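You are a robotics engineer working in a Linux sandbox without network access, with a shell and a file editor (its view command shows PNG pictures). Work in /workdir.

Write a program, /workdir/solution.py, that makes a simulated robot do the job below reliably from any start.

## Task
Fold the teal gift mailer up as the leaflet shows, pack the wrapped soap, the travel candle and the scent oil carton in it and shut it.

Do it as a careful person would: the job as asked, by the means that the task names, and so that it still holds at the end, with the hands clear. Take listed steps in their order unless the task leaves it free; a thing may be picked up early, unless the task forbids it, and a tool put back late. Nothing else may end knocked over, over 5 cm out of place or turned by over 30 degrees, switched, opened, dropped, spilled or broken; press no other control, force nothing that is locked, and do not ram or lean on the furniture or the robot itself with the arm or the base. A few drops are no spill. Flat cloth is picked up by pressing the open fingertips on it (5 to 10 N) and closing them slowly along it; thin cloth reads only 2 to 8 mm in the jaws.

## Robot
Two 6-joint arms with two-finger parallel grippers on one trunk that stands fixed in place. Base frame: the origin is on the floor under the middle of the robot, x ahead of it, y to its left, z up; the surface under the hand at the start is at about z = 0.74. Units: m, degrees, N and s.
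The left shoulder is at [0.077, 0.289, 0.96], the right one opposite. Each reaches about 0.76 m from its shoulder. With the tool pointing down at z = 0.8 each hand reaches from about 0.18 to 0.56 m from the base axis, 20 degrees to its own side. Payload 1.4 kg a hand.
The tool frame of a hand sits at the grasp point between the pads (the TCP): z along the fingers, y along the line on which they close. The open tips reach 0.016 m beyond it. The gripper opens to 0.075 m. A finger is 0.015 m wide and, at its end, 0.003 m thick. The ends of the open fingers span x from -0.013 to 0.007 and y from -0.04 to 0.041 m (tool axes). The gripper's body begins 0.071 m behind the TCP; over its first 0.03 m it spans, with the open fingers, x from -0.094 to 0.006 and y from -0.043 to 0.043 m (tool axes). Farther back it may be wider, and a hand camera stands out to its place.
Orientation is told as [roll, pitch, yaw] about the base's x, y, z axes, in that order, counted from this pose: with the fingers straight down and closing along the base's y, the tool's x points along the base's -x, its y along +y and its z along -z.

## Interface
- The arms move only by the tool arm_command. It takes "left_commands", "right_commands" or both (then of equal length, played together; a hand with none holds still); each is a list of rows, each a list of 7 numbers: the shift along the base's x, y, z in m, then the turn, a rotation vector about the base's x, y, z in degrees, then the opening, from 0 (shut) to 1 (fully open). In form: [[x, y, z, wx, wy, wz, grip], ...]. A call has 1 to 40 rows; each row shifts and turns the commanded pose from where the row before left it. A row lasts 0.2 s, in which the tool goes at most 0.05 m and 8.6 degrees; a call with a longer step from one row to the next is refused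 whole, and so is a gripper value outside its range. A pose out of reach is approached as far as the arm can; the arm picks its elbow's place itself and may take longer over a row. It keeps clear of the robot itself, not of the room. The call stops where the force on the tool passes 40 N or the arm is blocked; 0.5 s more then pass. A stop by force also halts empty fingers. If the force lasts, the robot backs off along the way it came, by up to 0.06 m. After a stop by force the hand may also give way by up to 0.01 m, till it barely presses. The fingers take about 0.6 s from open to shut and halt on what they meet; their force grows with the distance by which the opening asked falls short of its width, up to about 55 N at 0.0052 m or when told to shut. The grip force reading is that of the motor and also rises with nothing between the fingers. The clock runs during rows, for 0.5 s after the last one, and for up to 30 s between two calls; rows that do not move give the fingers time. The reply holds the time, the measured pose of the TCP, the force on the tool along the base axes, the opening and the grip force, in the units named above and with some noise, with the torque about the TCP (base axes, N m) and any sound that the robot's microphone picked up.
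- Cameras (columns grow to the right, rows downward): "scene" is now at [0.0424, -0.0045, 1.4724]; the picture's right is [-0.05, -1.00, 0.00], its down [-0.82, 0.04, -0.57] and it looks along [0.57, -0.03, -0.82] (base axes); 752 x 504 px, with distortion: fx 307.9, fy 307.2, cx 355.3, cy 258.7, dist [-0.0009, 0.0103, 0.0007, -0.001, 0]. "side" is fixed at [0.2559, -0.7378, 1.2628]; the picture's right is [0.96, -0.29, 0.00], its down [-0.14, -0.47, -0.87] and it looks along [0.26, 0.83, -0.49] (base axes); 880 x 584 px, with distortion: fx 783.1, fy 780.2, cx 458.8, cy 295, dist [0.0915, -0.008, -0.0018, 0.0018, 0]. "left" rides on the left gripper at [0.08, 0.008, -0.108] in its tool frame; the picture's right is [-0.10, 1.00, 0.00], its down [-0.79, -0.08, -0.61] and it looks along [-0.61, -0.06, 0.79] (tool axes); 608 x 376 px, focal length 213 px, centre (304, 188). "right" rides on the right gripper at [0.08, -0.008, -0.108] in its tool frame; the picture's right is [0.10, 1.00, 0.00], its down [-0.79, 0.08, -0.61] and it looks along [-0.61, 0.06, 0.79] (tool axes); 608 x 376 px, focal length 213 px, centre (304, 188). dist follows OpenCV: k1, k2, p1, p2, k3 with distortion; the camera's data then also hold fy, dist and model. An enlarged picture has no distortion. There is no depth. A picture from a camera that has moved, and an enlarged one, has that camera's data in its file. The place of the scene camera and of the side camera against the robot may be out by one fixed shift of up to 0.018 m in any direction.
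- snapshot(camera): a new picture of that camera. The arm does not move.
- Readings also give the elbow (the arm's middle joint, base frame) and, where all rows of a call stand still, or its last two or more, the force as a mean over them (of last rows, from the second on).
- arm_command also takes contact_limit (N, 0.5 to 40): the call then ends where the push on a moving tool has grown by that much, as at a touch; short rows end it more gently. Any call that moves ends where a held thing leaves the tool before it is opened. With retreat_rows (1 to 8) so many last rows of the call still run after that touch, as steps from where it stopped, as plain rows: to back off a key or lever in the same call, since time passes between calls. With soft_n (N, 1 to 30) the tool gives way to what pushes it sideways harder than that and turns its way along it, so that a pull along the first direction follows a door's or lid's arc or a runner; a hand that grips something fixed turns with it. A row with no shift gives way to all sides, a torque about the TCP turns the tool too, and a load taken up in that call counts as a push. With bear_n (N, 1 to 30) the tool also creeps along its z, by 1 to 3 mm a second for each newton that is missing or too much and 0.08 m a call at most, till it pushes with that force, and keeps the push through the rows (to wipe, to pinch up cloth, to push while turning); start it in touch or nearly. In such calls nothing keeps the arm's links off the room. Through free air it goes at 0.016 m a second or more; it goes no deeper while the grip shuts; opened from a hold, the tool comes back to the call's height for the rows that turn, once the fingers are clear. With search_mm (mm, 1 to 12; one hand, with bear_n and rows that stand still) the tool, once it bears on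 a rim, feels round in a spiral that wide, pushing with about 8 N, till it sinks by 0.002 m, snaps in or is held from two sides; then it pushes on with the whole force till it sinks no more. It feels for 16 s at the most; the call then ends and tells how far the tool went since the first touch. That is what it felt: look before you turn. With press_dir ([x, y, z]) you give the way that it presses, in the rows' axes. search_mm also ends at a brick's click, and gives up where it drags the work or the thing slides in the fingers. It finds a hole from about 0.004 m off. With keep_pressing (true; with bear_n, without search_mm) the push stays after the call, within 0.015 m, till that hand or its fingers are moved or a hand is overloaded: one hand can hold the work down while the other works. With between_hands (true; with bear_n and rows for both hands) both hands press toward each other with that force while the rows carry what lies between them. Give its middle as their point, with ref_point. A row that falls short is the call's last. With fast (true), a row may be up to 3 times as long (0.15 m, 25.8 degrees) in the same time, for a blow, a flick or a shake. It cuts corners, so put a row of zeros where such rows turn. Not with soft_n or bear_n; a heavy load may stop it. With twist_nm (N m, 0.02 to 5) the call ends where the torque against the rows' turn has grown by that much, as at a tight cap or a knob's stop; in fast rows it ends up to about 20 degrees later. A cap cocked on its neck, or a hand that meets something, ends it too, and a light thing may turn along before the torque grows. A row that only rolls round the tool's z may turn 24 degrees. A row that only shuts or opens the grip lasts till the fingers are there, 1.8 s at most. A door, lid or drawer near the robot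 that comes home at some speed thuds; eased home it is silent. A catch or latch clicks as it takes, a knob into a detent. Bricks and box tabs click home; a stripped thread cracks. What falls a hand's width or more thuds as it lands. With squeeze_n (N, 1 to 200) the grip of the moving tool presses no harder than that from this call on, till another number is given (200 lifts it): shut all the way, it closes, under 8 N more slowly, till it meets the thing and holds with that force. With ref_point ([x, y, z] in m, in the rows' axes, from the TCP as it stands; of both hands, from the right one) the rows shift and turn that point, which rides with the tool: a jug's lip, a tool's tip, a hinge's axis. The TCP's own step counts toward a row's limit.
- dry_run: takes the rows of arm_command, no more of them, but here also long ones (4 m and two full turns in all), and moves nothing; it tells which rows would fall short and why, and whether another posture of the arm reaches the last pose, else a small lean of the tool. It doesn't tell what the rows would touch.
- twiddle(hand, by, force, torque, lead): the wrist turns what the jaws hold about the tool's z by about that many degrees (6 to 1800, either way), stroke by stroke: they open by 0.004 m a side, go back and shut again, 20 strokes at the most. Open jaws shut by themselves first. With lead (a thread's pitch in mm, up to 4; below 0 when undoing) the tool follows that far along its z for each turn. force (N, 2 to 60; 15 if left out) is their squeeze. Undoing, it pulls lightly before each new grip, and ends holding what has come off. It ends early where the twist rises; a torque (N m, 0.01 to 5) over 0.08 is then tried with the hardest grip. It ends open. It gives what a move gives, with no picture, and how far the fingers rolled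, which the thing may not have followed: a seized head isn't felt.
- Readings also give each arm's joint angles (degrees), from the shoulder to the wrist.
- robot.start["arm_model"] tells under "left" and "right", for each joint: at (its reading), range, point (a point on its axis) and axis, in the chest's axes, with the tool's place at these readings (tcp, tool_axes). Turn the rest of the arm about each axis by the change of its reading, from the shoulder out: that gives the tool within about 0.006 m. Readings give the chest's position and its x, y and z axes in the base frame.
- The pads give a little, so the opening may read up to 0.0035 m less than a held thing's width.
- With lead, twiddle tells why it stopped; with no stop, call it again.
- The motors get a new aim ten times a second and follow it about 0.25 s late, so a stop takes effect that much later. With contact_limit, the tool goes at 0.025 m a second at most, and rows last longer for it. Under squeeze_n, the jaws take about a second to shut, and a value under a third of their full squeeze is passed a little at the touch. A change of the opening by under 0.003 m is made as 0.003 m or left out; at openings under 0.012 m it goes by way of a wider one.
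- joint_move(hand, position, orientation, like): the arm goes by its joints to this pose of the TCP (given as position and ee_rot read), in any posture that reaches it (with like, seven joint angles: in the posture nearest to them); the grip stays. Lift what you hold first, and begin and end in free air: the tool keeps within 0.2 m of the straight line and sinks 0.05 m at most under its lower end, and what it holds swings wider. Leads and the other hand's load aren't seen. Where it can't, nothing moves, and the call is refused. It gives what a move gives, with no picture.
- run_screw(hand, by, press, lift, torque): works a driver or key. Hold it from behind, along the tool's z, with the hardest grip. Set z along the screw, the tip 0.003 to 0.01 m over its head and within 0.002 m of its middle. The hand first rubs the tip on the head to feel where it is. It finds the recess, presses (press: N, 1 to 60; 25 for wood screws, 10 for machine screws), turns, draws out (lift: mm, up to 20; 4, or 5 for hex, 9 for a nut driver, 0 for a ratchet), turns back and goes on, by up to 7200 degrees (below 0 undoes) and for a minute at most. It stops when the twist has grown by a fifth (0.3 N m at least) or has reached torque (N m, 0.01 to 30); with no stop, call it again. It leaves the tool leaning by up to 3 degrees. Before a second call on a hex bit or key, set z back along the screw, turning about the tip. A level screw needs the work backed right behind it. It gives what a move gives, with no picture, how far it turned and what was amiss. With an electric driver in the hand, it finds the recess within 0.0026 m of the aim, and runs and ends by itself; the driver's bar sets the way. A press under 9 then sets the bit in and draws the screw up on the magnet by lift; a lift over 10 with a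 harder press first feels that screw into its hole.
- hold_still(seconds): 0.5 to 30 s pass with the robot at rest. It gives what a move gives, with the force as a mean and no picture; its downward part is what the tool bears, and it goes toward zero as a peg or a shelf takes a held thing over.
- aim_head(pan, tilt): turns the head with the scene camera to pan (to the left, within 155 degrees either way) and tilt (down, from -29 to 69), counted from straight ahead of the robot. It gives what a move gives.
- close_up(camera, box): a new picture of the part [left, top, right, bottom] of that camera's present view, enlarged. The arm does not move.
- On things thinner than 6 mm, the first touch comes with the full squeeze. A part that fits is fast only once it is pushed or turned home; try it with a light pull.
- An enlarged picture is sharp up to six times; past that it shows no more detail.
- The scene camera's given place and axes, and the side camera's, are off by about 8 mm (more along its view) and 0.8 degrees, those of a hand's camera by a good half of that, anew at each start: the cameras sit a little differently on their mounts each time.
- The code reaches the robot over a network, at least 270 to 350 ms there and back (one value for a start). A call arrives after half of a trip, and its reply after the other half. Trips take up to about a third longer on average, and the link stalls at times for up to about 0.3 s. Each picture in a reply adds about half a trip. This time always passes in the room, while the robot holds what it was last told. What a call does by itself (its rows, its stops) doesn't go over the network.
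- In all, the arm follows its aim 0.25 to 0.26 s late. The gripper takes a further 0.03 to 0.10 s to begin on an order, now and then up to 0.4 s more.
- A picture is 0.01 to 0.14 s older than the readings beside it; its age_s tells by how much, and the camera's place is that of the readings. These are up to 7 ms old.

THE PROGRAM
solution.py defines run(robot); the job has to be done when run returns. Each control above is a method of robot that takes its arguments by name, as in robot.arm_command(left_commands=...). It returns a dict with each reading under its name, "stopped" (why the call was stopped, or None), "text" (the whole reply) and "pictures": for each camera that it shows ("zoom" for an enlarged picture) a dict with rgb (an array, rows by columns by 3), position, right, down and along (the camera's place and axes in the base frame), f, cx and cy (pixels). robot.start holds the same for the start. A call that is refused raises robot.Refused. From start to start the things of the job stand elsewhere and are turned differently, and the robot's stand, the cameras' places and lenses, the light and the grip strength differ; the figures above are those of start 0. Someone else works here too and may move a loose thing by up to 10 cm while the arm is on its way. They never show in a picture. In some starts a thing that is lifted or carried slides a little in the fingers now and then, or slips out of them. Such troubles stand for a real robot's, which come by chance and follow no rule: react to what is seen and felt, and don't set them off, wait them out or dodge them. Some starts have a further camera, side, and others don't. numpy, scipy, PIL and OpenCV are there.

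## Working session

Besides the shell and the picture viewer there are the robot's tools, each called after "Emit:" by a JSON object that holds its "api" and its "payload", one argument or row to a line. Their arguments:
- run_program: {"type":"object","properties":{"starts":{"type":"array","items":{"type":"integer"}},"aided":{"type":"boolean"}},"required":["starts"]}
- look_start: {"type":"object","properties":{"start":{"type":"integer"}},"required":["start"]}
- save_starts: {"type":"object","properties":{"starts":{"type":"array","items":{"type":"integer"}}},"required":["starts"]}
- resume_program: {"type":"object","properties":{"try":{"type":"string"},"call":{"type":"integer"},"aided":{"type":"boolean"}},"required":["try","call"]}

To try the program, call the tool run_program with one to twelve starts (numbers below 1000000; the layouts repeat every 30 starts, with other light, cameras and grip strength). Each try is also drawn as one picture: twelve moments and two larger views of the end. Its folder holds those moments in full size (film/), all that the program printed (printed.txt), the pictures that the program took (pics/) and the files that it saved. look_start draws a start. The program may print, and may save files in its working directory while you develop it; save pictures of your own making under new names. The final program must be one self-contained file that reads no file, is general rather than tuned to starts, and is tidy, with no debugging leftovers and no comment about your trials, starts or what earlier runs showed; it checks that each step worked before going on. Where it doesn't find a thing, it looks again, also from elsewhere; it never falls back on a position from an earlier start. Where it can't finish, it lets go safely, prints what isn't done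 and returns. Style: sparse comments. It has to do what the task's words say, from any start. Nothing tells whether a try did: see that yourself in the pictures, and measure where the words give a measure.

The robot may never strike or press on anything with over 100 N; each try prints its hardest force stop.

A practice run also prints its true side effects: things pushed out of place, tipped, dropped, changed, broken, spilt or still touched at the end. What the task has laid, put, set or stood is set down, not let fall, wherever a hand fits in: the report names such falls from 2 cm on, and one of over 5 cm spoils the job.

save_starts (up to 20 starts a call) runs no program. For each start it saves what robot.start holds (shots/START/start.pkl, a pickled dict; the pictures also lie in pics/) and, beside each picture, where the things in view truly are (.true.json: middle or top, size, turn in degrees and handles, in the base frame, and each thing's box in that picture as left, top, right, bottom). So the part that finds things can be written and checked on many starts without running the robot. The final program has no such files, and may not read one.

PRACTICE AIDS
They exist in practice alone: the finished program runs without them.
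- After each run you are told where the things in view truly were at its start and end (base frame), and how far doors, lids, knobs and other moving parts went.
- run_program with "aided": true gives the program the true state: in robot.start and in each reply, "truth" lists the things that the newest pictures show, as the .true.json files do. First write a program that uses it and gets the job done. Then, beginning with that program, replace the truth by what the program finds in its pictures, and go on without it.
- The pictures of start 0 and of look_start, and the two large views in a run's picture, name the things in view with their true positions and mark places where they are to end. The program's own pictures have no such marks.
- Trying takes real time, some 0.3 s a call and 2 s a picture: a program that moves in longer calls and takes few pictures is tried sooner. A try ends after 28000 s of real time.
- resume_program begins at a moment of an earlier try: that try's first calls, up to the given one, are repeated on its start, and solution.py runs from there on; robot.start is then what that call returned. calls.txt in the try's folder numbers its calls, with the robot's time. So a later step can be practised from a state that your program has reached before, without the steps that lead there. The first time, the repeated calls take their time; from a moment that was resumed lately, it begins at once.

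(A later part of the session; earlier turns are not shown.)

```bash
cd /workdir && ls && wc -l src/*.py && cat mk.sh r.sh p.sh && cat src/a.py src/b.py
```

```text
__pycache__
an1.py
arm1.py
arm2.py
arm3.py
cam.py
camfit.pkl
geo1.py
geo2.py
geo3.py
grid.pkl
last.sh
lay.py
mk.sh
mock.py
mont.py
off.py
p.sh
pics
r.sh
runs
shots
solution.py
src
src_ctx5
start0
t1.py
t10.py
t2.py
t3.py
t4.py
t5.py
t6.py
t7.py
t8.py
t9.py
t_cal.py
tips1.py
tl.py
top.py
vl.py
   65 src/a.py
  226 src/b.py
   77 src/base0.py
  119 src/c.py
  246 src/d.py
  127 src/dev.py
   70 src/e.py
  177 src/f.py
  208 src/g.py
  261 src/h.py
  109 src/i.py
  109 src/j.py
   87 src/k.py
   46 src/kin0.py
 1927 total
cd /workdir; cat $(ls src/?.py) src/dev.py - > solution.py; python3 -m py_compile solution.py && echo built
# usage: sh r.sh TRY CKNAME 'python statements before work' 'steps'
sh mk.sh <<F
def run(robot):
    j=resume(robot,Job,'$1','$2'); CHEAT[0]=8
    $3
    try: ${4:-j.work(j.folding_steps)}
    except GiveUp as e: print('GIVEUP',e)
    except Stop: return
    ck(j,'end')
F
r=$(ls -d runs/* | tail -1); echo $r; sed -n "${1:-1},${2:-200}p" $r/printed.txt | cut -c1-${3:-175}
"""Fold the gift mailer, pack the three goods and shut it.

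Lengths are in mm, angles in degrees, forces in N. The mailer's own frame has its origin on
the table under the middle of the base, X toward the lid and Y to the left.
"""
import re
from collections import Counter

import cv2
import numpy as np
from scipy.ndimage import map_coordinates
from scipy.optimize import lsq_linear
from scipy.spatial.transform import Rotation

TABLE = 740.0
LEFT, RIGHT = 1, -1
SIDES = (LEFT, RIGHT)
NAME = {LEFT: 'left', RIGHT: 'right'}
EX, EY, EZ = np.eye(3)
DOWN = np.diag([-1.0, 1.0, -1.0])


class GiveUp(Exception):
    """The job cannot be carried on."""


class Halted(Exception):
    """A step did not go as planned and has to be begun again."""


def vec(*values):
    return np.array(values, float)


def sin(angle):
    return np.sin(np.radians(angle))


def cos(angle):
    return np.cos(np.radians(angle))


def unit(v):
    return np.asarray(v, float) / np.linalg.norm(v)


def wrap(angle, period=360):
    return (angle + period / 2) % period - period / 2


def turn(axis, angle):
    """Rotation matrix about a unit axis."""
    x, y, z = axis
    k = np.array([[0, -z, y], [z, 0, -x], [-y, x, 0]])
    return np.eye(3) + sin(angle) * k + (1 - cos(angle)) * k @ k


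def from_rotvec(v):
    return Rotation.from_rotvec(v, degrees=True).as_matrix()


def to_rotvec(rot):
    return Rotation.from_matrix(rot).as_rotvec(degrees=True)


# ---------------------------------------------------------------- arms

JOINTS = [0, 1, 3, 4, 5, 6]
STIFFNESS = np.radians([80e3, 80e3, 80e3, 10e3, 10e3, 10e3])  # N mm per degree
FRICTION = vec(400, 600, 600, 80, 80, 80)  # N mm
GIVE = 0.08  # how much the links yield under load, as a share of what the motors show
STRAIGHT_ELBOW = 30
TIP = vec(-2.5, 0, 16)  # middle of the fingers' end, in the tool frame
FULL_GAP = 75.0


class Arm:
    """Kinematics of one arm: as the motors read it, and as it truly stands."""

    def __init__(self, start, side):
        model = start['arm_model'][NAME[side]]
        chest = np.array(start['chest position'])
        self.side = side
        self.zero = np.array(model['at'])[JOINTS]
        self.range = np.array(model['range'])[JOINTS]
        self.limits = np.maximum(self.range.T + [[2], [-2]], vec(-180, -180, STRAIGHT_ELBOW, -180, -180, -180))
        self.points = 1e3 * (np.array(model['point'])[JOINTS] + chest)
        self.axes = [unit(a) for a in np.array(model['axis'])[JOINTS]]
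        self.tcp = 1e3 * (np.array(model['tcp']) + chest)
        self.tool = Rotation.from_matrix(np.array(model['tool_axes']).T).as_matrix()
        self.offsets, self.shift = np.zeros(6), np.zeros(3)
        self.lens_turn, self.lens_shift = np.zeros(3), np.zeros(3)

    def read(self, q):
        """Fingertip, tool axes, Jacobian (per degree) and joint places for these joint angles."""
        rot, move, axes, points = np.eye(3), np.zeros(3), [], []
        for axis, point, angle in zip(self.axes, self.points, q - self.zero):
            axes.append(rot @ axis)
            points.append(rot @ point + move)
            step = turn(axis, angle)
            move = move + rot @ (point - step @ point)
            rot = rot @ step
        axes, points = np.array(axes), np.array(points)
        tip = rot @ (self.tcp + self.tool @ TIP) + move
        jacobian = np.vstack([np.radians(np.cross(axes, tip - points).T), axes.T])
        return tip, rot @ self.tool, jacobian, points

    def true(self, q):
        tip, rot, jacobian, points = self.read(q + self.offsets)
        return tip + self.shift, rot, jacobian, points + self.shift

    def solve(self, model, tip, rot, q, limits=None):
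        """Joint angles for a pose. Where they would pass their limits, the hand leans to keep its tip in place."""
        low, high = self.range.T if limits is None else limits
        q = np.clip(q, low, high)
        for _ in range(30):
            at, axes, jacobian, _ = model(q)
            turns = vec(0.3, 0.15, 0.3)[:, None] * rot.T
            jacobian = np.vstack([jacobian[:3], turns @ jacobian[3:], 0.02 * np.eye(6)])
            error = np.r_[tip - at, turns @ to_rotvec(rot @ axes.T), np.zeros(6)]
            step = np.linalg.lstsq(jacobian, error, rcond=None)[0]
            if (q + step < low).any() or (q + step > high).any():
                step = lsq_linear(jacobian, error, (low - q, high - q), method='bvls').x
            q = q + step * min(1, 25 / (abs(step).max() + 1e-9))
            if abs(step).max() < 0.01:
                break
        return q

    def guess(self, tip):
        out = tip - self.points[0]
        swing = -self.side * np.degrees(np.arctan2(out[1], out[0]))
        return vec(swing, 35, 90, 40, 90, swing)

    def nearest(self, tip, rot):
        return self.read(self.solve(self.read, tip, rot, self.guess(tip), self.limits))[:2]

    def yielding(self, q, way):
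        jacobian = self.true(q)[2]
        return (1 + GIVE) * (np.degrees(jacobian[:3].T) @ way.force + jacobian[3:].T @ way.moment) / STIFFNESS

    def aim(self, way):
        """The joint angles at a waypoint, and those to command so that the hand exerts its load there."""
        q = self.solve(self.true, way.tip, way.rot, self.guess(way.tip), self.limits)
        q = self.solve(self.true, way.tip, way.rot, q, self.limits - self.yielding(q, way))
        return q, np.clip(q + self.yielding(q, way), *self.limits)

    def margin(self, way):
        """How comfortably a waypoint is reached, roughly in degrees; negative if it is not."""
        q, told = self.aim(way)
        tip, rot, _, _ = self.true(q)
        miss = np.linalg.norm(np.r_[tip - way.tip, to_rotvec(rot @ way.rot.T)])
        tip, rot, _, points = self.read(told)
        body = [tip + rot @ p for p in ([105, 0, -140], [-42, 0, -110], [-42, 0, -210])] + [points[3]]
        slab = min(max(p[0] - 140, p[2] - 880) - r for p, r in zip(body, (25, 65, 40, 45)))
        pole = min(np.hypot(*p[:2]) for p in body) - 130
        return min(abs(told - self.limits).min() - miss, slab / 2, pole / 2)


class Way:
    """A waypoint: true fingertip place, tool axes, finger gap, and the load to exert there."""

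    def __init__(self, tip, rot, gap=0.0, force=(0, 0, 0), moment=(0, 0, 0)):
        self.tip, self.rot, self.gap = np.array(tip, float), rot, gap
        self.force, self.moment = np.array(force, float), np.array(moment, float)

    def but(self, shift=0.0, **changes):
        return Way(**{**vars(self), 'tip': self.tip + shift, **changes})


def difference(start, end):
    """The shift of the TCP and the turn that lead from one pose to another."""
    return np.r_[end[0] - start[0] - (end[1] - start[1]) @ TIP, to_rotvec(end[1] @ start[1].T)]


def between(start, end, share):
    return start[0] + share * (end[0] - start[0]), from_rotvec(share * to_rotvec(end[1] @ start[1].T)) @ start[1]


class Hands:
    """Moves both hands by true poses, and keeps track of what the robot was told."""

    carrying, clicks = False, 0

    def __init__(self, robot):
        self.robot = robot
        self.state = dict(robot.start)
        self.arms = {s: Arm(robot.start, s) for s in SIDES}
        self.told = {s: self.reading(s) for s in SIDES}
        self.gaps = {s: self.gap(s) for s in SIDES}
        self.trims = {s: 1 for s in SIDES}
        self.goals = {}

    def note(self, reply):
        self.state.update(reply)
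        self.clicks += str(reply.get('heard')).count('click')
        return reply

    def reading(self, side):
        rot = Rotation.from_euler('xyz', self.state[NAME[side] + '_ee_rot'], degrees=True).as_matrix() @ DOWN
        return 1e3 * np.array(self.state[NAME[side] + '_position']) + rot @ TIP, rot

    def gap(self, side):
        return min(FULL_GAP, 1e3 * self.state[NAME[side] + '_finger_gap'])

    def joints(self, side):
        arm = self.arms[side]
        return arm.solve(arm.read, *self.reading(side), np.array(self.state[NAME[side] + '_joint angles'])[JOINTS])

    def lag(self, side):
        arm, q = self.arms[side], self.joints(side)
        return q, arm.solve(arm.read, *self.told[side], q) - q

    def pose(self, side):
        q, lag = self.lag(side)
        return self.arms[side].true(q - GIVE * lag)[:2]

    def tip(self, side):
        return self.pose(side)[0]

    def force(self, side):
        """What the fingertip exerts, from how far the soft joints lag behind their aim."""
        q, lag = self.lag(side)
        lever = np.degrees(self.arms[side].true(q)[2][:3].T)
        return np.linalg.lstsq(lever / FRICTION[:, None], STIFFNESS * lag / FRICTION, rcond=None)[0]

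    def rows(self, paths, step):
        """The commanded poses and gaps, row by row, each with the number of its waypoint."""
        def longest(pairs, step, angle):
            steps = np.array([difference(a, b) for a, b in pairs]).reshape(-1, 2, 3)
            return (np.linalg.norm(steps, axis=2) / [step, angle]).max()

        rows, poses = [], dict(self.told)
        for leg in range(max(map(len, paths.values()))):
            ways = {s: path[min(leg, len(path) - 1)] for s, path in paths.items()}
            ends = {s: self.arms[s].read(self.arms[s].aim(way)[1])[:2] for s, way in ways.items()}
            least = int(longest([(poses[s], ends[s]) for s in paths], step, 8)) + 1
            for count in range(least, 4 * least + 4):
                lines = {s: [poses[s]] + [self.arms[s].nearest(*between(poses[s], ends[s], k / count))
                                          for k in range(1, count)] + [ends[s]] for s in paths}
                if longest([pair for line in lines.values() for pair in zip(line, line[1:])], 49, 8.5) < 1:
                    break
            else:
                raise Halted('there is no smooth way')
            rows += [(leg, {s: (lines[s][k + 1], np.clip(ways[s].gap, 0, FULL_GAP)) for s in paths}) for k in range(count)]
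            poses.update(ends)
        return rows

    def play(self, rows, **options):
        """One call of the robot. Returns how many rows were done, and why it ended early if it did."""
        sides, commands = list(rows[0][1]), {}
        poses = {s: [self.told[s]] + [row[s][0] for _, row in rows] for s in sides}
        for s in sides:
            commands[NAME[s] + '_commands'] = [
                [*(difference(a, b) / [1e3, 1e3, 1e3, 1, 1, 1]).tolist(), float(row[s][1] / FULL_GAP)]
                for a, b, (_, row) in zip(poses[s], poses[s][1:], rows)]
        idle = {s: self.reading(s) for s in SIDES if s not in sides}
        reply = self.note(self.robot.arm_command(**commands, **options))
        short = {s: why for s in sides for key, why in reply.items() if key.startswith(NAME[s] + ' hand out of reach')}
        trouble = reply['stopped'] or ' '.join(short.values())
        numbers = re.findall(r'row (\d+)', trouble)
        done = min([int(n) for n in numbers] + [len(rows)])
        for s in sides:
            self.told[s], self.gaps[s] = rows[done - 1][1][s]
        for s, why in short.items():
            length = np.linalg.norm(difference(*poses[s][done - 1:done + 1])[:3])
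            lack = 1e3 * float((re.findall(r'short by ([\d.]+) m', why) or [0])[0])
            self.told[s], self.trims[s] = between(*poses[s][done - 1:done + 1], max(0, 1 - lack / (length + 0.1))), 0
        for s in SIDES if reply['stopped'] else ():
            self.told[s], self.trims[s] = idle.get(s) or self.reading(s), 0
        return done, trouble

    def move(self, paths, step=35.0, rest=0, **options):
        """Play a path (or one waypoint) for each hand named."""
        paths = {s: p if isinstance(p, list) else [p] for s, p in paths.items()}
        self.goals.update({s: path[-1] for s, path in paths.items()})
        rows = self.rows(paths, step)
        rows += rows[-1:] * rest
        for first in range(0, len(rows), 40):
            done, trouble = self.play(rows[first:first + 40], **options)
            if 'left the tool' in trouble and not self.carrying:
                # Card sliding out of open jaws stops the call and takes the load off both hands.
                leg = rows[first + done - 1][0]
                return self.move({s: paths.get(s, [])[leg:] or self.goals[s] for s in self.goals}, step, rest, **options)
            if trouble:
                raise Halted(trouble)

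    def trim(self, side):
        """With the hand at rest in free air, correct the record of what it was told."""
        self.trims[side] += 1
        self.told[side] = between(self.told[side], self.reading(side), max(1 / self.trims[side], 0.1))
```

```bash
cd /workdir && cat src/c.py src/d.py
```

```text
# ---------------------------------------------------------------- the mailer

CARD = 2.5
ROLL = {'outer': 90, 'top': 80, 'inner': 100}  # the creases of a finished side wall


class Panel:
    """A rigid piece of the blank. Its outline is given flat, and it folds up about its crease."""

    def __init__(self, parent, crease, outward, outline, creased, holes=()):
        self.parent = parent
        self.crease = vec(*crease, CARD / 2)
        self.outward = vec(*outward, 0)
        self.axis = np.cross(self.outward, EZ)
        outline = np.array(outline, float)
        hull = cv2.convexHull(outline.astype('float32'))[:, 0].astype(float)
        sides = np.roll(hull, -1, 0) - hull
        self.normals = sides[:, ::-1] * [1, -1] / np.linalg.norm(sides, axis=1)[:, None]
        self.limits = (self.normals * hull).sum(1)
        self.outline = np.c_[outline, np.full(len(outline), CARD / 2)]
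        marks = []
        for loop, sign in [(outline, 1)] + [(np.array(h, float), -1) for h in holes]:
            sign *= np.sign(cv2.contourArea(loop.astype('float32'), True))
            for i, (a, b) in enumerate(zip(loop, np.roll(loop, -1, 0))):
                length = np.linalg.norm(b - a)
                normal = sign * (b - a)[::-1] * [1, -1] / length
                count = int(length / 5) if length > 6 else 0
                cut = loop is not outline or i not in creased
                marks += [[*(a + (b - a) * (k + 0.5) / count), CARD / 2, *normal, 0, cut] for k in range(count)]
        self.marks = np.array(marks).reshape(-1, 7)


def both_halves(half):
    return half + [(x, -y) for x, y in half[::-1]]


def make_panels():
    slots = [[(a * 17, b * 84.7), (a * 39.7, b * 84.7), (a * 39.7, b * 89.4), (a * 17, b * 89.4)]
             for a in (1, -1) for b in (1, -1)]
    panels = {
        'base': Panel(None, (0, 0), (1, 0), both_halves([(-54.1, 93.3), (54.1, 93.3)]), range(4), slots),
        'front': Panel('base', (-54.1, 0), (-1, 0), both_halves(
            [(-54.1, 91.1), (-108.7, 91.1), (-108.7, 10.8), (-103.3, 9.4), (-98.6, 3.5)]), (0, 8, 9)),
        'back': Panel('base', (54.1, 0), (1, 0), both_halves([(54.1, 91.1), (109.3, 91.1)]), range(4)),
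        'lid': Panel('back', (108.7, 0), (1, 0), both_halves([(108.7, 83), (213.5, 83)]), range(4)),
        'tuck': Panel('lid', (212.3, 0), (1, 0), both_halves(
            [(212.3, 77.6), (239, 77.6), (248, 75.8), (255.3, 71), (260, 63.7), (261.8, 55)]), (11,))}
    ear = [(57.3, 89.8), (57.3, 136.3), (61, 140.2), (91.2, 140.2), (105.3, 115), (107, 89.8)]
    for side in SIDES:
        for name, parent, crease, outline, creased in (
                ('front ear', 'front', 89.8, [(-x, y) for x, y in ear], (5,)),
                ('back ear', 'back', 89.8, ear, (5,)),
                ('outer', 'base', 93.3, [(55.3, 93.3), (55.3, 149.5), (-55.3, 149.5), (-55.3, 93.3)], (1, 3)),
                ('top', ('outer', side), 148.2, [(51, 148.2), (51, 156.3), (-51, 156.3), (-51, 148.2)], (1, 3)),
                ('inner', ('top', side), 155.1, [
                    (51, 155.1), (48.4, 208.8), (38.5, 208.8), (17.5, 208.8), (-17.5, 208.8), (-38.5, 208.8),
                    (-48.4, 208.8), (-51, 155.1)], (2, 4, 7)),
                ('wing', 'lid', 81.7, [
                    (111.3, 81.7), (112.5, 90), (116, 97), (121.5, 104.5), (130, 112.5), (141.5, 120),
                    (155.3, 128.3), (190.6, 128.3), (206.7, 81.7)], (8,))):
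            panels[name, side] = Panel(
                parent, (0, side * crease), (0, side), [(x, side * y) for x, y in outline], creased)
    return panels


PANELS = make_panels()


class Mailer:
    """Where the mailer lies (x, y, heading) and how far each crease is folded."""

    def __init__(self, place, angles=None):
        self.place = np.array(place, float)
        self.angles = dict(angles or {name: 0.0 for name in PANELS})

    def folded(self, changes):
        return Mailer(self.place, {**self.angles, **changes})

    @property
    def rot(self):
        return turn(EZ, self.place[2])

    def at(self, *point):
        return vec(*self.place[:2], TABLE) + self.rot @ vec(*point)

    def way(self, *direction):
        return self.rot @ vec(*direction)

    def local(self, point):
        return (point - self.at(0, 0, 0)) @ self.rot

    def frames(self):
        """For each panel, the rotation and shift that take its flat outline into the room."""
        frames = {'base': (self.rot, self.at(0, 0, 0))}
        for name, panel in PANELS.items():
            if panel.parent:
                rot, shift = frames[panel.parent]
                fold = turn(panel.axis, self.angles[name])
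                frames[name] = rot @ fold, shift + rot @ (panel.crease - fold @ panel.crease)
        return frames

    def corners(self):
        return [PANELS[name].outline @ rot.T + shift for name, (rot, shift) in self.frames().items()]

    def exposed(self):
        """The panels whose edges are not covered by others."""
        covered = [(ear, s) for s in SIDES if self.rolled(s) > 250 for ear in ('front ear', 'back ear')]
        return [name for name in PANELS if name not in covered + ['base'] * bool(self.angles['front'] > 60)]

    def rolled(self, side):
        """The angle of a side's inner wall against the table."""
        return sum(self.angles[name, side] for name in ROLL)


def carried_by(name):
    """A panel and all that hangs on it."""
    return [name] + [n for child, p in PANELS.items() if p.parent == name for n in carried_by(child)]


# ---------------------------------------------------------------- pictures

MAP_CORNER, CELL = vec(-300, -700), 4


class View:
    """A picture with its camera."""

    def __init__(self, picture):
        self.rgb = picture['rgb'].astype('float32')
        self.rot = Rotation.from_matrix(np.c_[picture['right'], picture['down'], picture['along']]).as_matrix()
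        self.eye = 1e3 * np.array(picture['position'])
        self.f, self.centre = picture['f'], vec(picture['cx'], picture['cy'])
        self.size = vec(*self.rgb.shape[1::-1])
        red, green, blue = cv2.GaussianBlur(self.rgb, (0, 0), 0.8).transpose(2, 0, 1)
        self.teal = ((green + blue) / 2 - red > 0.2 * green + 3) & (green > 0.8 * blue)
        wood = (red > green) & (green > 1.1 * blue) & (red > np.percentile(red, 70))
        # This mix of colours is zero both on the table and on the card's dark cut edges.
        self.card = green - red * (np.median(green[wood] / red[wood]) if wood.sum() > 100 else 0.82)

    def project(self, points):
        seen = (points - self.eye) @ self.rot
        return self.centre + self.f * seen[..., :2] / np.maximum(seen[..., 2:], 1e-3)

    def shows(self, pixels, border=3):
        return ((pixels > border) & (pixels < self.size - 1 - border)).all(-1)

    def from_above(self, image, height=TABLE):
        """An image in this view as a map of a level plane: rows run along x, columns along y."""
        x, y = np.meshgrid(*(np.arange(a, a + 1400, CELL) for a in MAP_CORNER), indexing='ij')
        grid = self.project(np.stack([x, y, np.full(x.shape, height)], -1)).astype('float32')
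        return cv2.remap(image.astype('float32'), grid, None, cv2.INTER_LINEAR)

    def onto(self, points, height=TABLE):
        """Where on a level plane these points seem to be."""
        return self.eye + (points - self.eye) * (height - self.eye[2]) / (points[..., 2:] - self.eye[2])


def filled(polygons, size):
    image = np.zeros(size, 'uint8')
    for corners in polygons:
        cv2.fillPoly(image, [np.round(16 * corners).astype('int32')], 1, shift=4)
    return image


def silhouette(mailer, view):
    return filled([view.project(c) for c in mailer.corners() if ((c - view.eye) @ view.rot[:, 2]).min() > 15],
                  view.teal.shape)


def sample(image, pixels, order=1):
    return map_coordinates(image, [pixels[..., 1], pixels[..., 0]], order=order, mode='nearest')


def first_hits(frames, eye, points):
    """For the rays from the eye through the points: how far along (1 at the point) each panel is met."""
    hits = np.full((len(PANELS), len(points)), np.inf)
    for row, (name, panel) in zip(hits, PANELS.items()):
        rot, shift = frames[name]
        origin, rays = (eye - shift) @ rot, (points - eye) @ rot
        share = (CARD / 2 - origin[2]) / np.where(abs(rays[:, 2]) < 1e-9, 1e-9, rays[:, 2])
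        inside = ((origin[:2] + share[:, None] * rays[:, :2]) @ panel.normals.T < panel.limits).all(1)
        row[inside & (share > 0)] = share[inside & (share > 0)]
    return hits


def outline_marks(mailer, view):
    """Points on those panel edges that should show, with the direction off the card in the picture."""
    frames, order = mailer.frames(), list(PANELS)
    points, outs, faces, cuts, owners = [], [], [], [], []
    for name in mailer.exposed():
        (rot, shift), marks = frames[name], PANELS[name].marks
        middle = marks[:, :3] @ rot.T + shift
        face = np.sign((view.eye - middle) @ rot[:, 2])[:, None] * rot[:, 2]
        points.append(middle + face * CARD / 2)
        outs.append(marks[:, 3:6] @ rot.T)
        faces.append(face)
        cuts.append(marks[:, 6] > 0)
        owners.append(np.full(len(marks), order.index(name)))
    points, outs, faces, cuts, owners = map(np.concatenate, (points, outs, faces, cuts, owners))
    pixels = view.project(points)
    along = view.project(points + 0.1 * np.cross(faces, outs)) - pixels
    normals = along[:, ::-1] * [1, -1] / (np.linalg.norm(along, axis=1)[:, None] + 1e-12)
    spread = ((view.project(points + 0.1 * outs) - pixels) * normals).sum(1) * 10
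    normals *= np.sign(spread)[:, None]
    rim = ((view.project(points - CARD * faces) - pixels) * normals).sum(1)
    depth = (points - view.eye) @ view.rot[:, 2]
    hidden = first_hits(frames, view.eye, points)
    hidden[owners, np.arange(len(points))] = np.inf
    beyond = points + np.c_[normals, np.zeros(len(points))] @ view.rot.T * np.maximum(2.5, 2 * depth / view.f)[:, None]
    bare = np.isinf(first_hits(frames, view.eye, beyond)).all(0)
    keep = (view.shows(pixels) & (depth > 30) & (hidden.min(0) > 1 - 1 / np.maximum(depth, 1))
            & (abs(spread) * depth / view.f > 0.12) & (bare | cuts & (rim > 0.6)))
    return points[keep], pixels[keep], normals[keep], owners[keep]


def edge_strength(view, pixels, normals, offsets):
    """How sharply the card ends at each offset (in pixels, half a pixel apart) from each mark."""
    steps = np.arange(offsets[0] - 1.5, offsets[-1] + 1.1, 0.5)
    places = pixels[:, None] + steps[:, None] * normals[:, None]
    card = sample(view.card, places)
    return (card[:, 1:-4] - card[:, 5:]) / (abs(card[:, :-5]) + 15) * sample(view.teal, places[:, :-5], 0), card


def match_edges(view, pixels, normals, reach):
    """For each mark, how far off the card's edge is found, and whether it is found at all."""
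    offsets = np.arange(-reach - 0.5, reach + 0.6, 0.5)
    strength, card = edge_strength(view, pixels, normals, offsets)
    drop = (card[:, 1:-4] - card[:, 5:]) * (strength > 0.1)
    best = np.argmax(drop * np.exp(-0.4 * (offsets / reach) ** 2), 1)
    found = (best > 0) & (best < len(offsets) - 1)
    rows, best = np.arange(len(best)), np.clip(best, 1, len(offsets) - 2)
    a, b, c = (drop[rows, best + k] for k in (-1, 0, 1))
    fine = np.clip(0.5 * (a - c) / np.minimum(a - 2 * b + c, -1e-6), -1, 1)
    return offsets[best] + 0.5 * fine, found & (strength[rows, best] > 0.14)


def fit_edges(mailer, view, reaches, camera=None, place=None, creases=None):
    """Draw the model onto the card's edges. The arguments give the leeway of the camera (degrees, mm),
    of the mailer's place and of the creases. Returns the share and the number of marks that fit."""
    creases, order = creases or {}, list(PANELS)
    leeway = np.r_[np.repeat(camera or (), 3), place or (), list(creases.values())]
    moved = np.zeros(len(leeway))
    for reach in reaches:
        points, pixels, normals, owners = outline_marks(mailer, view)
        if len(points) < 10:
            return 0.0, 0
        misses, found = match_edges(view, pixels, normals, reach)
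        seen = (points - view.eye) @ view.rot
        pull = np.c_[normals, -(normals * seen[:, :2]).sum(1) / seen[:, 2]] * view.f / seen[:, 2:] @ view.rot.T
        columns, frames = [], mailer.frames()
        if camera:
            columns += [*-np.radians(np.cross(points - view.eye, pull)).T, *-pull.T]
        if place:
            columns += [*pull.T[:2], np.radians(np.cross(points - mailer.at(0, 0, 0), pull)[:, 2])]
        for name in creases:
            (rot, shift), panel = frames[name], PANELS[name]
            lever = np.cross(points - (rot @ panel.crease + shift), pull) @ rot @ panel.axis
            columns.append(np.radians(lever) * np.isin(owners, [order.index(n) for n in carried_by(name)]))
        jacobian, step = np.array(columns).T, np.zeros(len(leeway))
        prior = (max(0.7, reach / 3) / leeway) ** 2
        for _ in range(5):
            weights = found / (1 + ((misses - jacobian @ step) / max(0.6, reach / 5)) ** 2)
            step = np.linalg.solve(jacobian.T @ (jacobian * weights[:, None]) + np.diag(prior),
                                   jacobian.T @ (weights * misses) - prior * moved)
        good = found & (abs(misses - jacobian @ step) < 1.2)
        moved += step
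        if camera:
            view.rot, view.eye, step = from_rotvec(step[:3]) @ view.rot, view.eye + step[3:6], step[6:]
        if place:
            mailer.place, step = mailer.place + step[:3], step[3:]
        for name, change in zip(creases, step):
            mailer.angles[name] += change
    return good.mean(), int(good.sum())


def agreement(mailer, view):
    """How well the model explains a picture, and which panels have edges that are not where they should be."""
    _, pixels, normals, owners = outline_marks(mailer, view)
    misses, found = match_edges(view, pixels, normals, 2)
    good = found & (abs(misses) < 1.5)
    area = (silhouette(mailer, view) != view.teal).sum() * (np.linalg.norm(mailer.at(0, 0, 0) - view.eye) / view.f) ** 2
    amiss = [name for i, name in enumerate(PANELS) if good[owners == i].sum() < 0.6 * (owners == i).sum()]
    return good.sum() - 0.5 * (~good).sum() - area / 40, amiss


def read_creases(mailer, view, creases):
    """Fit the mailer's place and creases to a picture, searching for panels that are not where expected."""
    def settled(start, reaches, names):
        fit_edges(start, view, reaches, place=(3, 3, 1.5), creases={name: 8 for name in names})
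        return start

    expected, mailer = mailer.angles, settled(mailer.folded({}), [14, 9, 5, 3, 2], creases)

    def merit(m):
        return agreement(m, view)[0] - sum(min(abs(m.angles[n] - expected[n]), 30) for n in creases) / 15

    for name in creases:
        group = [n for n in carried_by(name) if n in creases]
        if set(agreement(mailer, view)[1]) & set(carried_by(name)):
            starts = [{name: angle} for angle in range(-30 * (len(group) == 1), 121, 12)]
            if name[0] == 'outer':
                starts += [{(n, name[1]): k * angle for n, angle in ROLL.items()} for k in np.arange(0, 1.01, 0.1)]
            mailer = max([mailer] + [settled(mailer.folded(s), [14, 7, 3], group) for s in starts], key=merit)
    return settled(mailer, [4, 2, 2], creases)


def find_mailer(view, mailer, turns, reach):
    """The rough place of the mailer in its present shape, and how well that shape fits there."""
    teal, best = view.from_above(view.teal), (-1, None)
    cells = MAP_CORNER + CELL * (np.indices(np.array(teal.shape) - 160).transpose(1, 2, 0) + 80)
    near = (np.linalg.norm(cells - mailer.place[:2], axis=2) < reach).astype('uint8')
    for change in turns:
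        turned = Mailer(mailer.place + change * EZ, mailer.angles)
        shape = filled([(view.onto(c) - turned.at(0, 0, 0))[:, 1::-1] / CELL + 80 for c in turned.corners()], (161, 161))
        weights = ((2.0 * shape - cv2.dilate(shape, np.ones((11, 11)))) / shape.sum()).astype('float32')
        _, score, _, (column, row) = cv2.minMaxLoc(cv2.matchTemplate(teal, weights, cv2.TM_CCORR), near)
        best = max(best, (score, (*cells[row, column], wrap(turned.place[2]))))
    return Mailer(best[1], mailer.angles), best[0]


class Table:
    """Where the table's front edge is, and how much bare table there is around each point."""

    def __init__(self, view, mailer):
        rgb = cv2.GaussianBlur(view.from_above(view.rgb), (0, 0), 0.7) + 1
        own = cv2.dilate(view.from_above(silhouette(mailer, view)), np.ones((5, 5))) > 0.1
        near = cv2.dilate(own.astype('uint8'), np.ones((41, 41))) > 0
        ratio = np.log(rgb / np.median(rgb[near & ~own & (rgb[..., 0] > 1.35 * rgb[..., 2])], 0))
        bare = own | (np.ptp(ratio, axis=2) < 0.22) & (ratio.mean(2) > -0.5)
        bare = cv2.morphologyEx(bare.astype('uint8'), cv2.MORPH_CLOSE, np.ones((3, 3)))
        row, column = ((mailer.place[:2] - MAP_CORNER) / CELL).astype(int)
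        edge = row - np.argmax(bare[row::-1, max(0, column - 70):column + 50].mean(1) < 0.45)
        bare[:edge + 7] = 1
        self.edge = MAP_CORNER[0] + CELL * edge
        self.room = CELL * cv2.distanceTransform(bare, cv2.DIST_L2, 5)

    def clearance(self, points):
        return sample(self.room, (points[:, 1::-1] - MAP_CORNER[::-1]) / CELL).min()


def slide_onto_card(mailer, view, reach=60):
    """Turn a camera that is some degrees out till the model roughly covers the card in its picture."""
    shape = silhouette(mailer, view)
    lit = view.rgb.max(2) > 0.4 * np.percentile(view.rgb, 80)
    evidence = np.pad(np.where(view.teal, 1, -1.0 * lit).astype('float32'), reach)
    spot = cv2.minMaxLoc(cv2.matchTemplate(evidence, shape.astype('float32') - 0.5, cv2.TM_CCORR))[3]
    right, down = np.degrees((vec(*spot) - reach) / view.f)
    view.rot = view.rot @ from_rotvec([down, -right, 0])


def find_fingertip(rgb, pixel, reach=26):
    """The top of the dark finger whose tip is expected near this pixel."""
    left, top = np.round(pixel - reach).astype(int)
    patch = cv2.resize(rgb[top:top + 2 * reach + 12, left:left + 2 * reach].max(2), None, fx=4, fy=4)
    dark = patch < (np.percentile(patch[-40:], 8) + np.median(patch[:40])) / 2
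    count, labels, stats, _ = cv2.connectedComponentsWithStats(dark.astype('uint8'))
    if count < 2:
        return None
    rows, columns = np.nonzero(labels == 1 + np.argmax(stats[1:, 4]))
    near = rows < rows.min() + 6
    if rows.min() == 0 or np.ptp(columns[near]) > 40:
        return None
    return vec(left, top) + (vec(columns[near].mean(), rows.min() - 0.5) + 0.5) / 4 - 0.5
```

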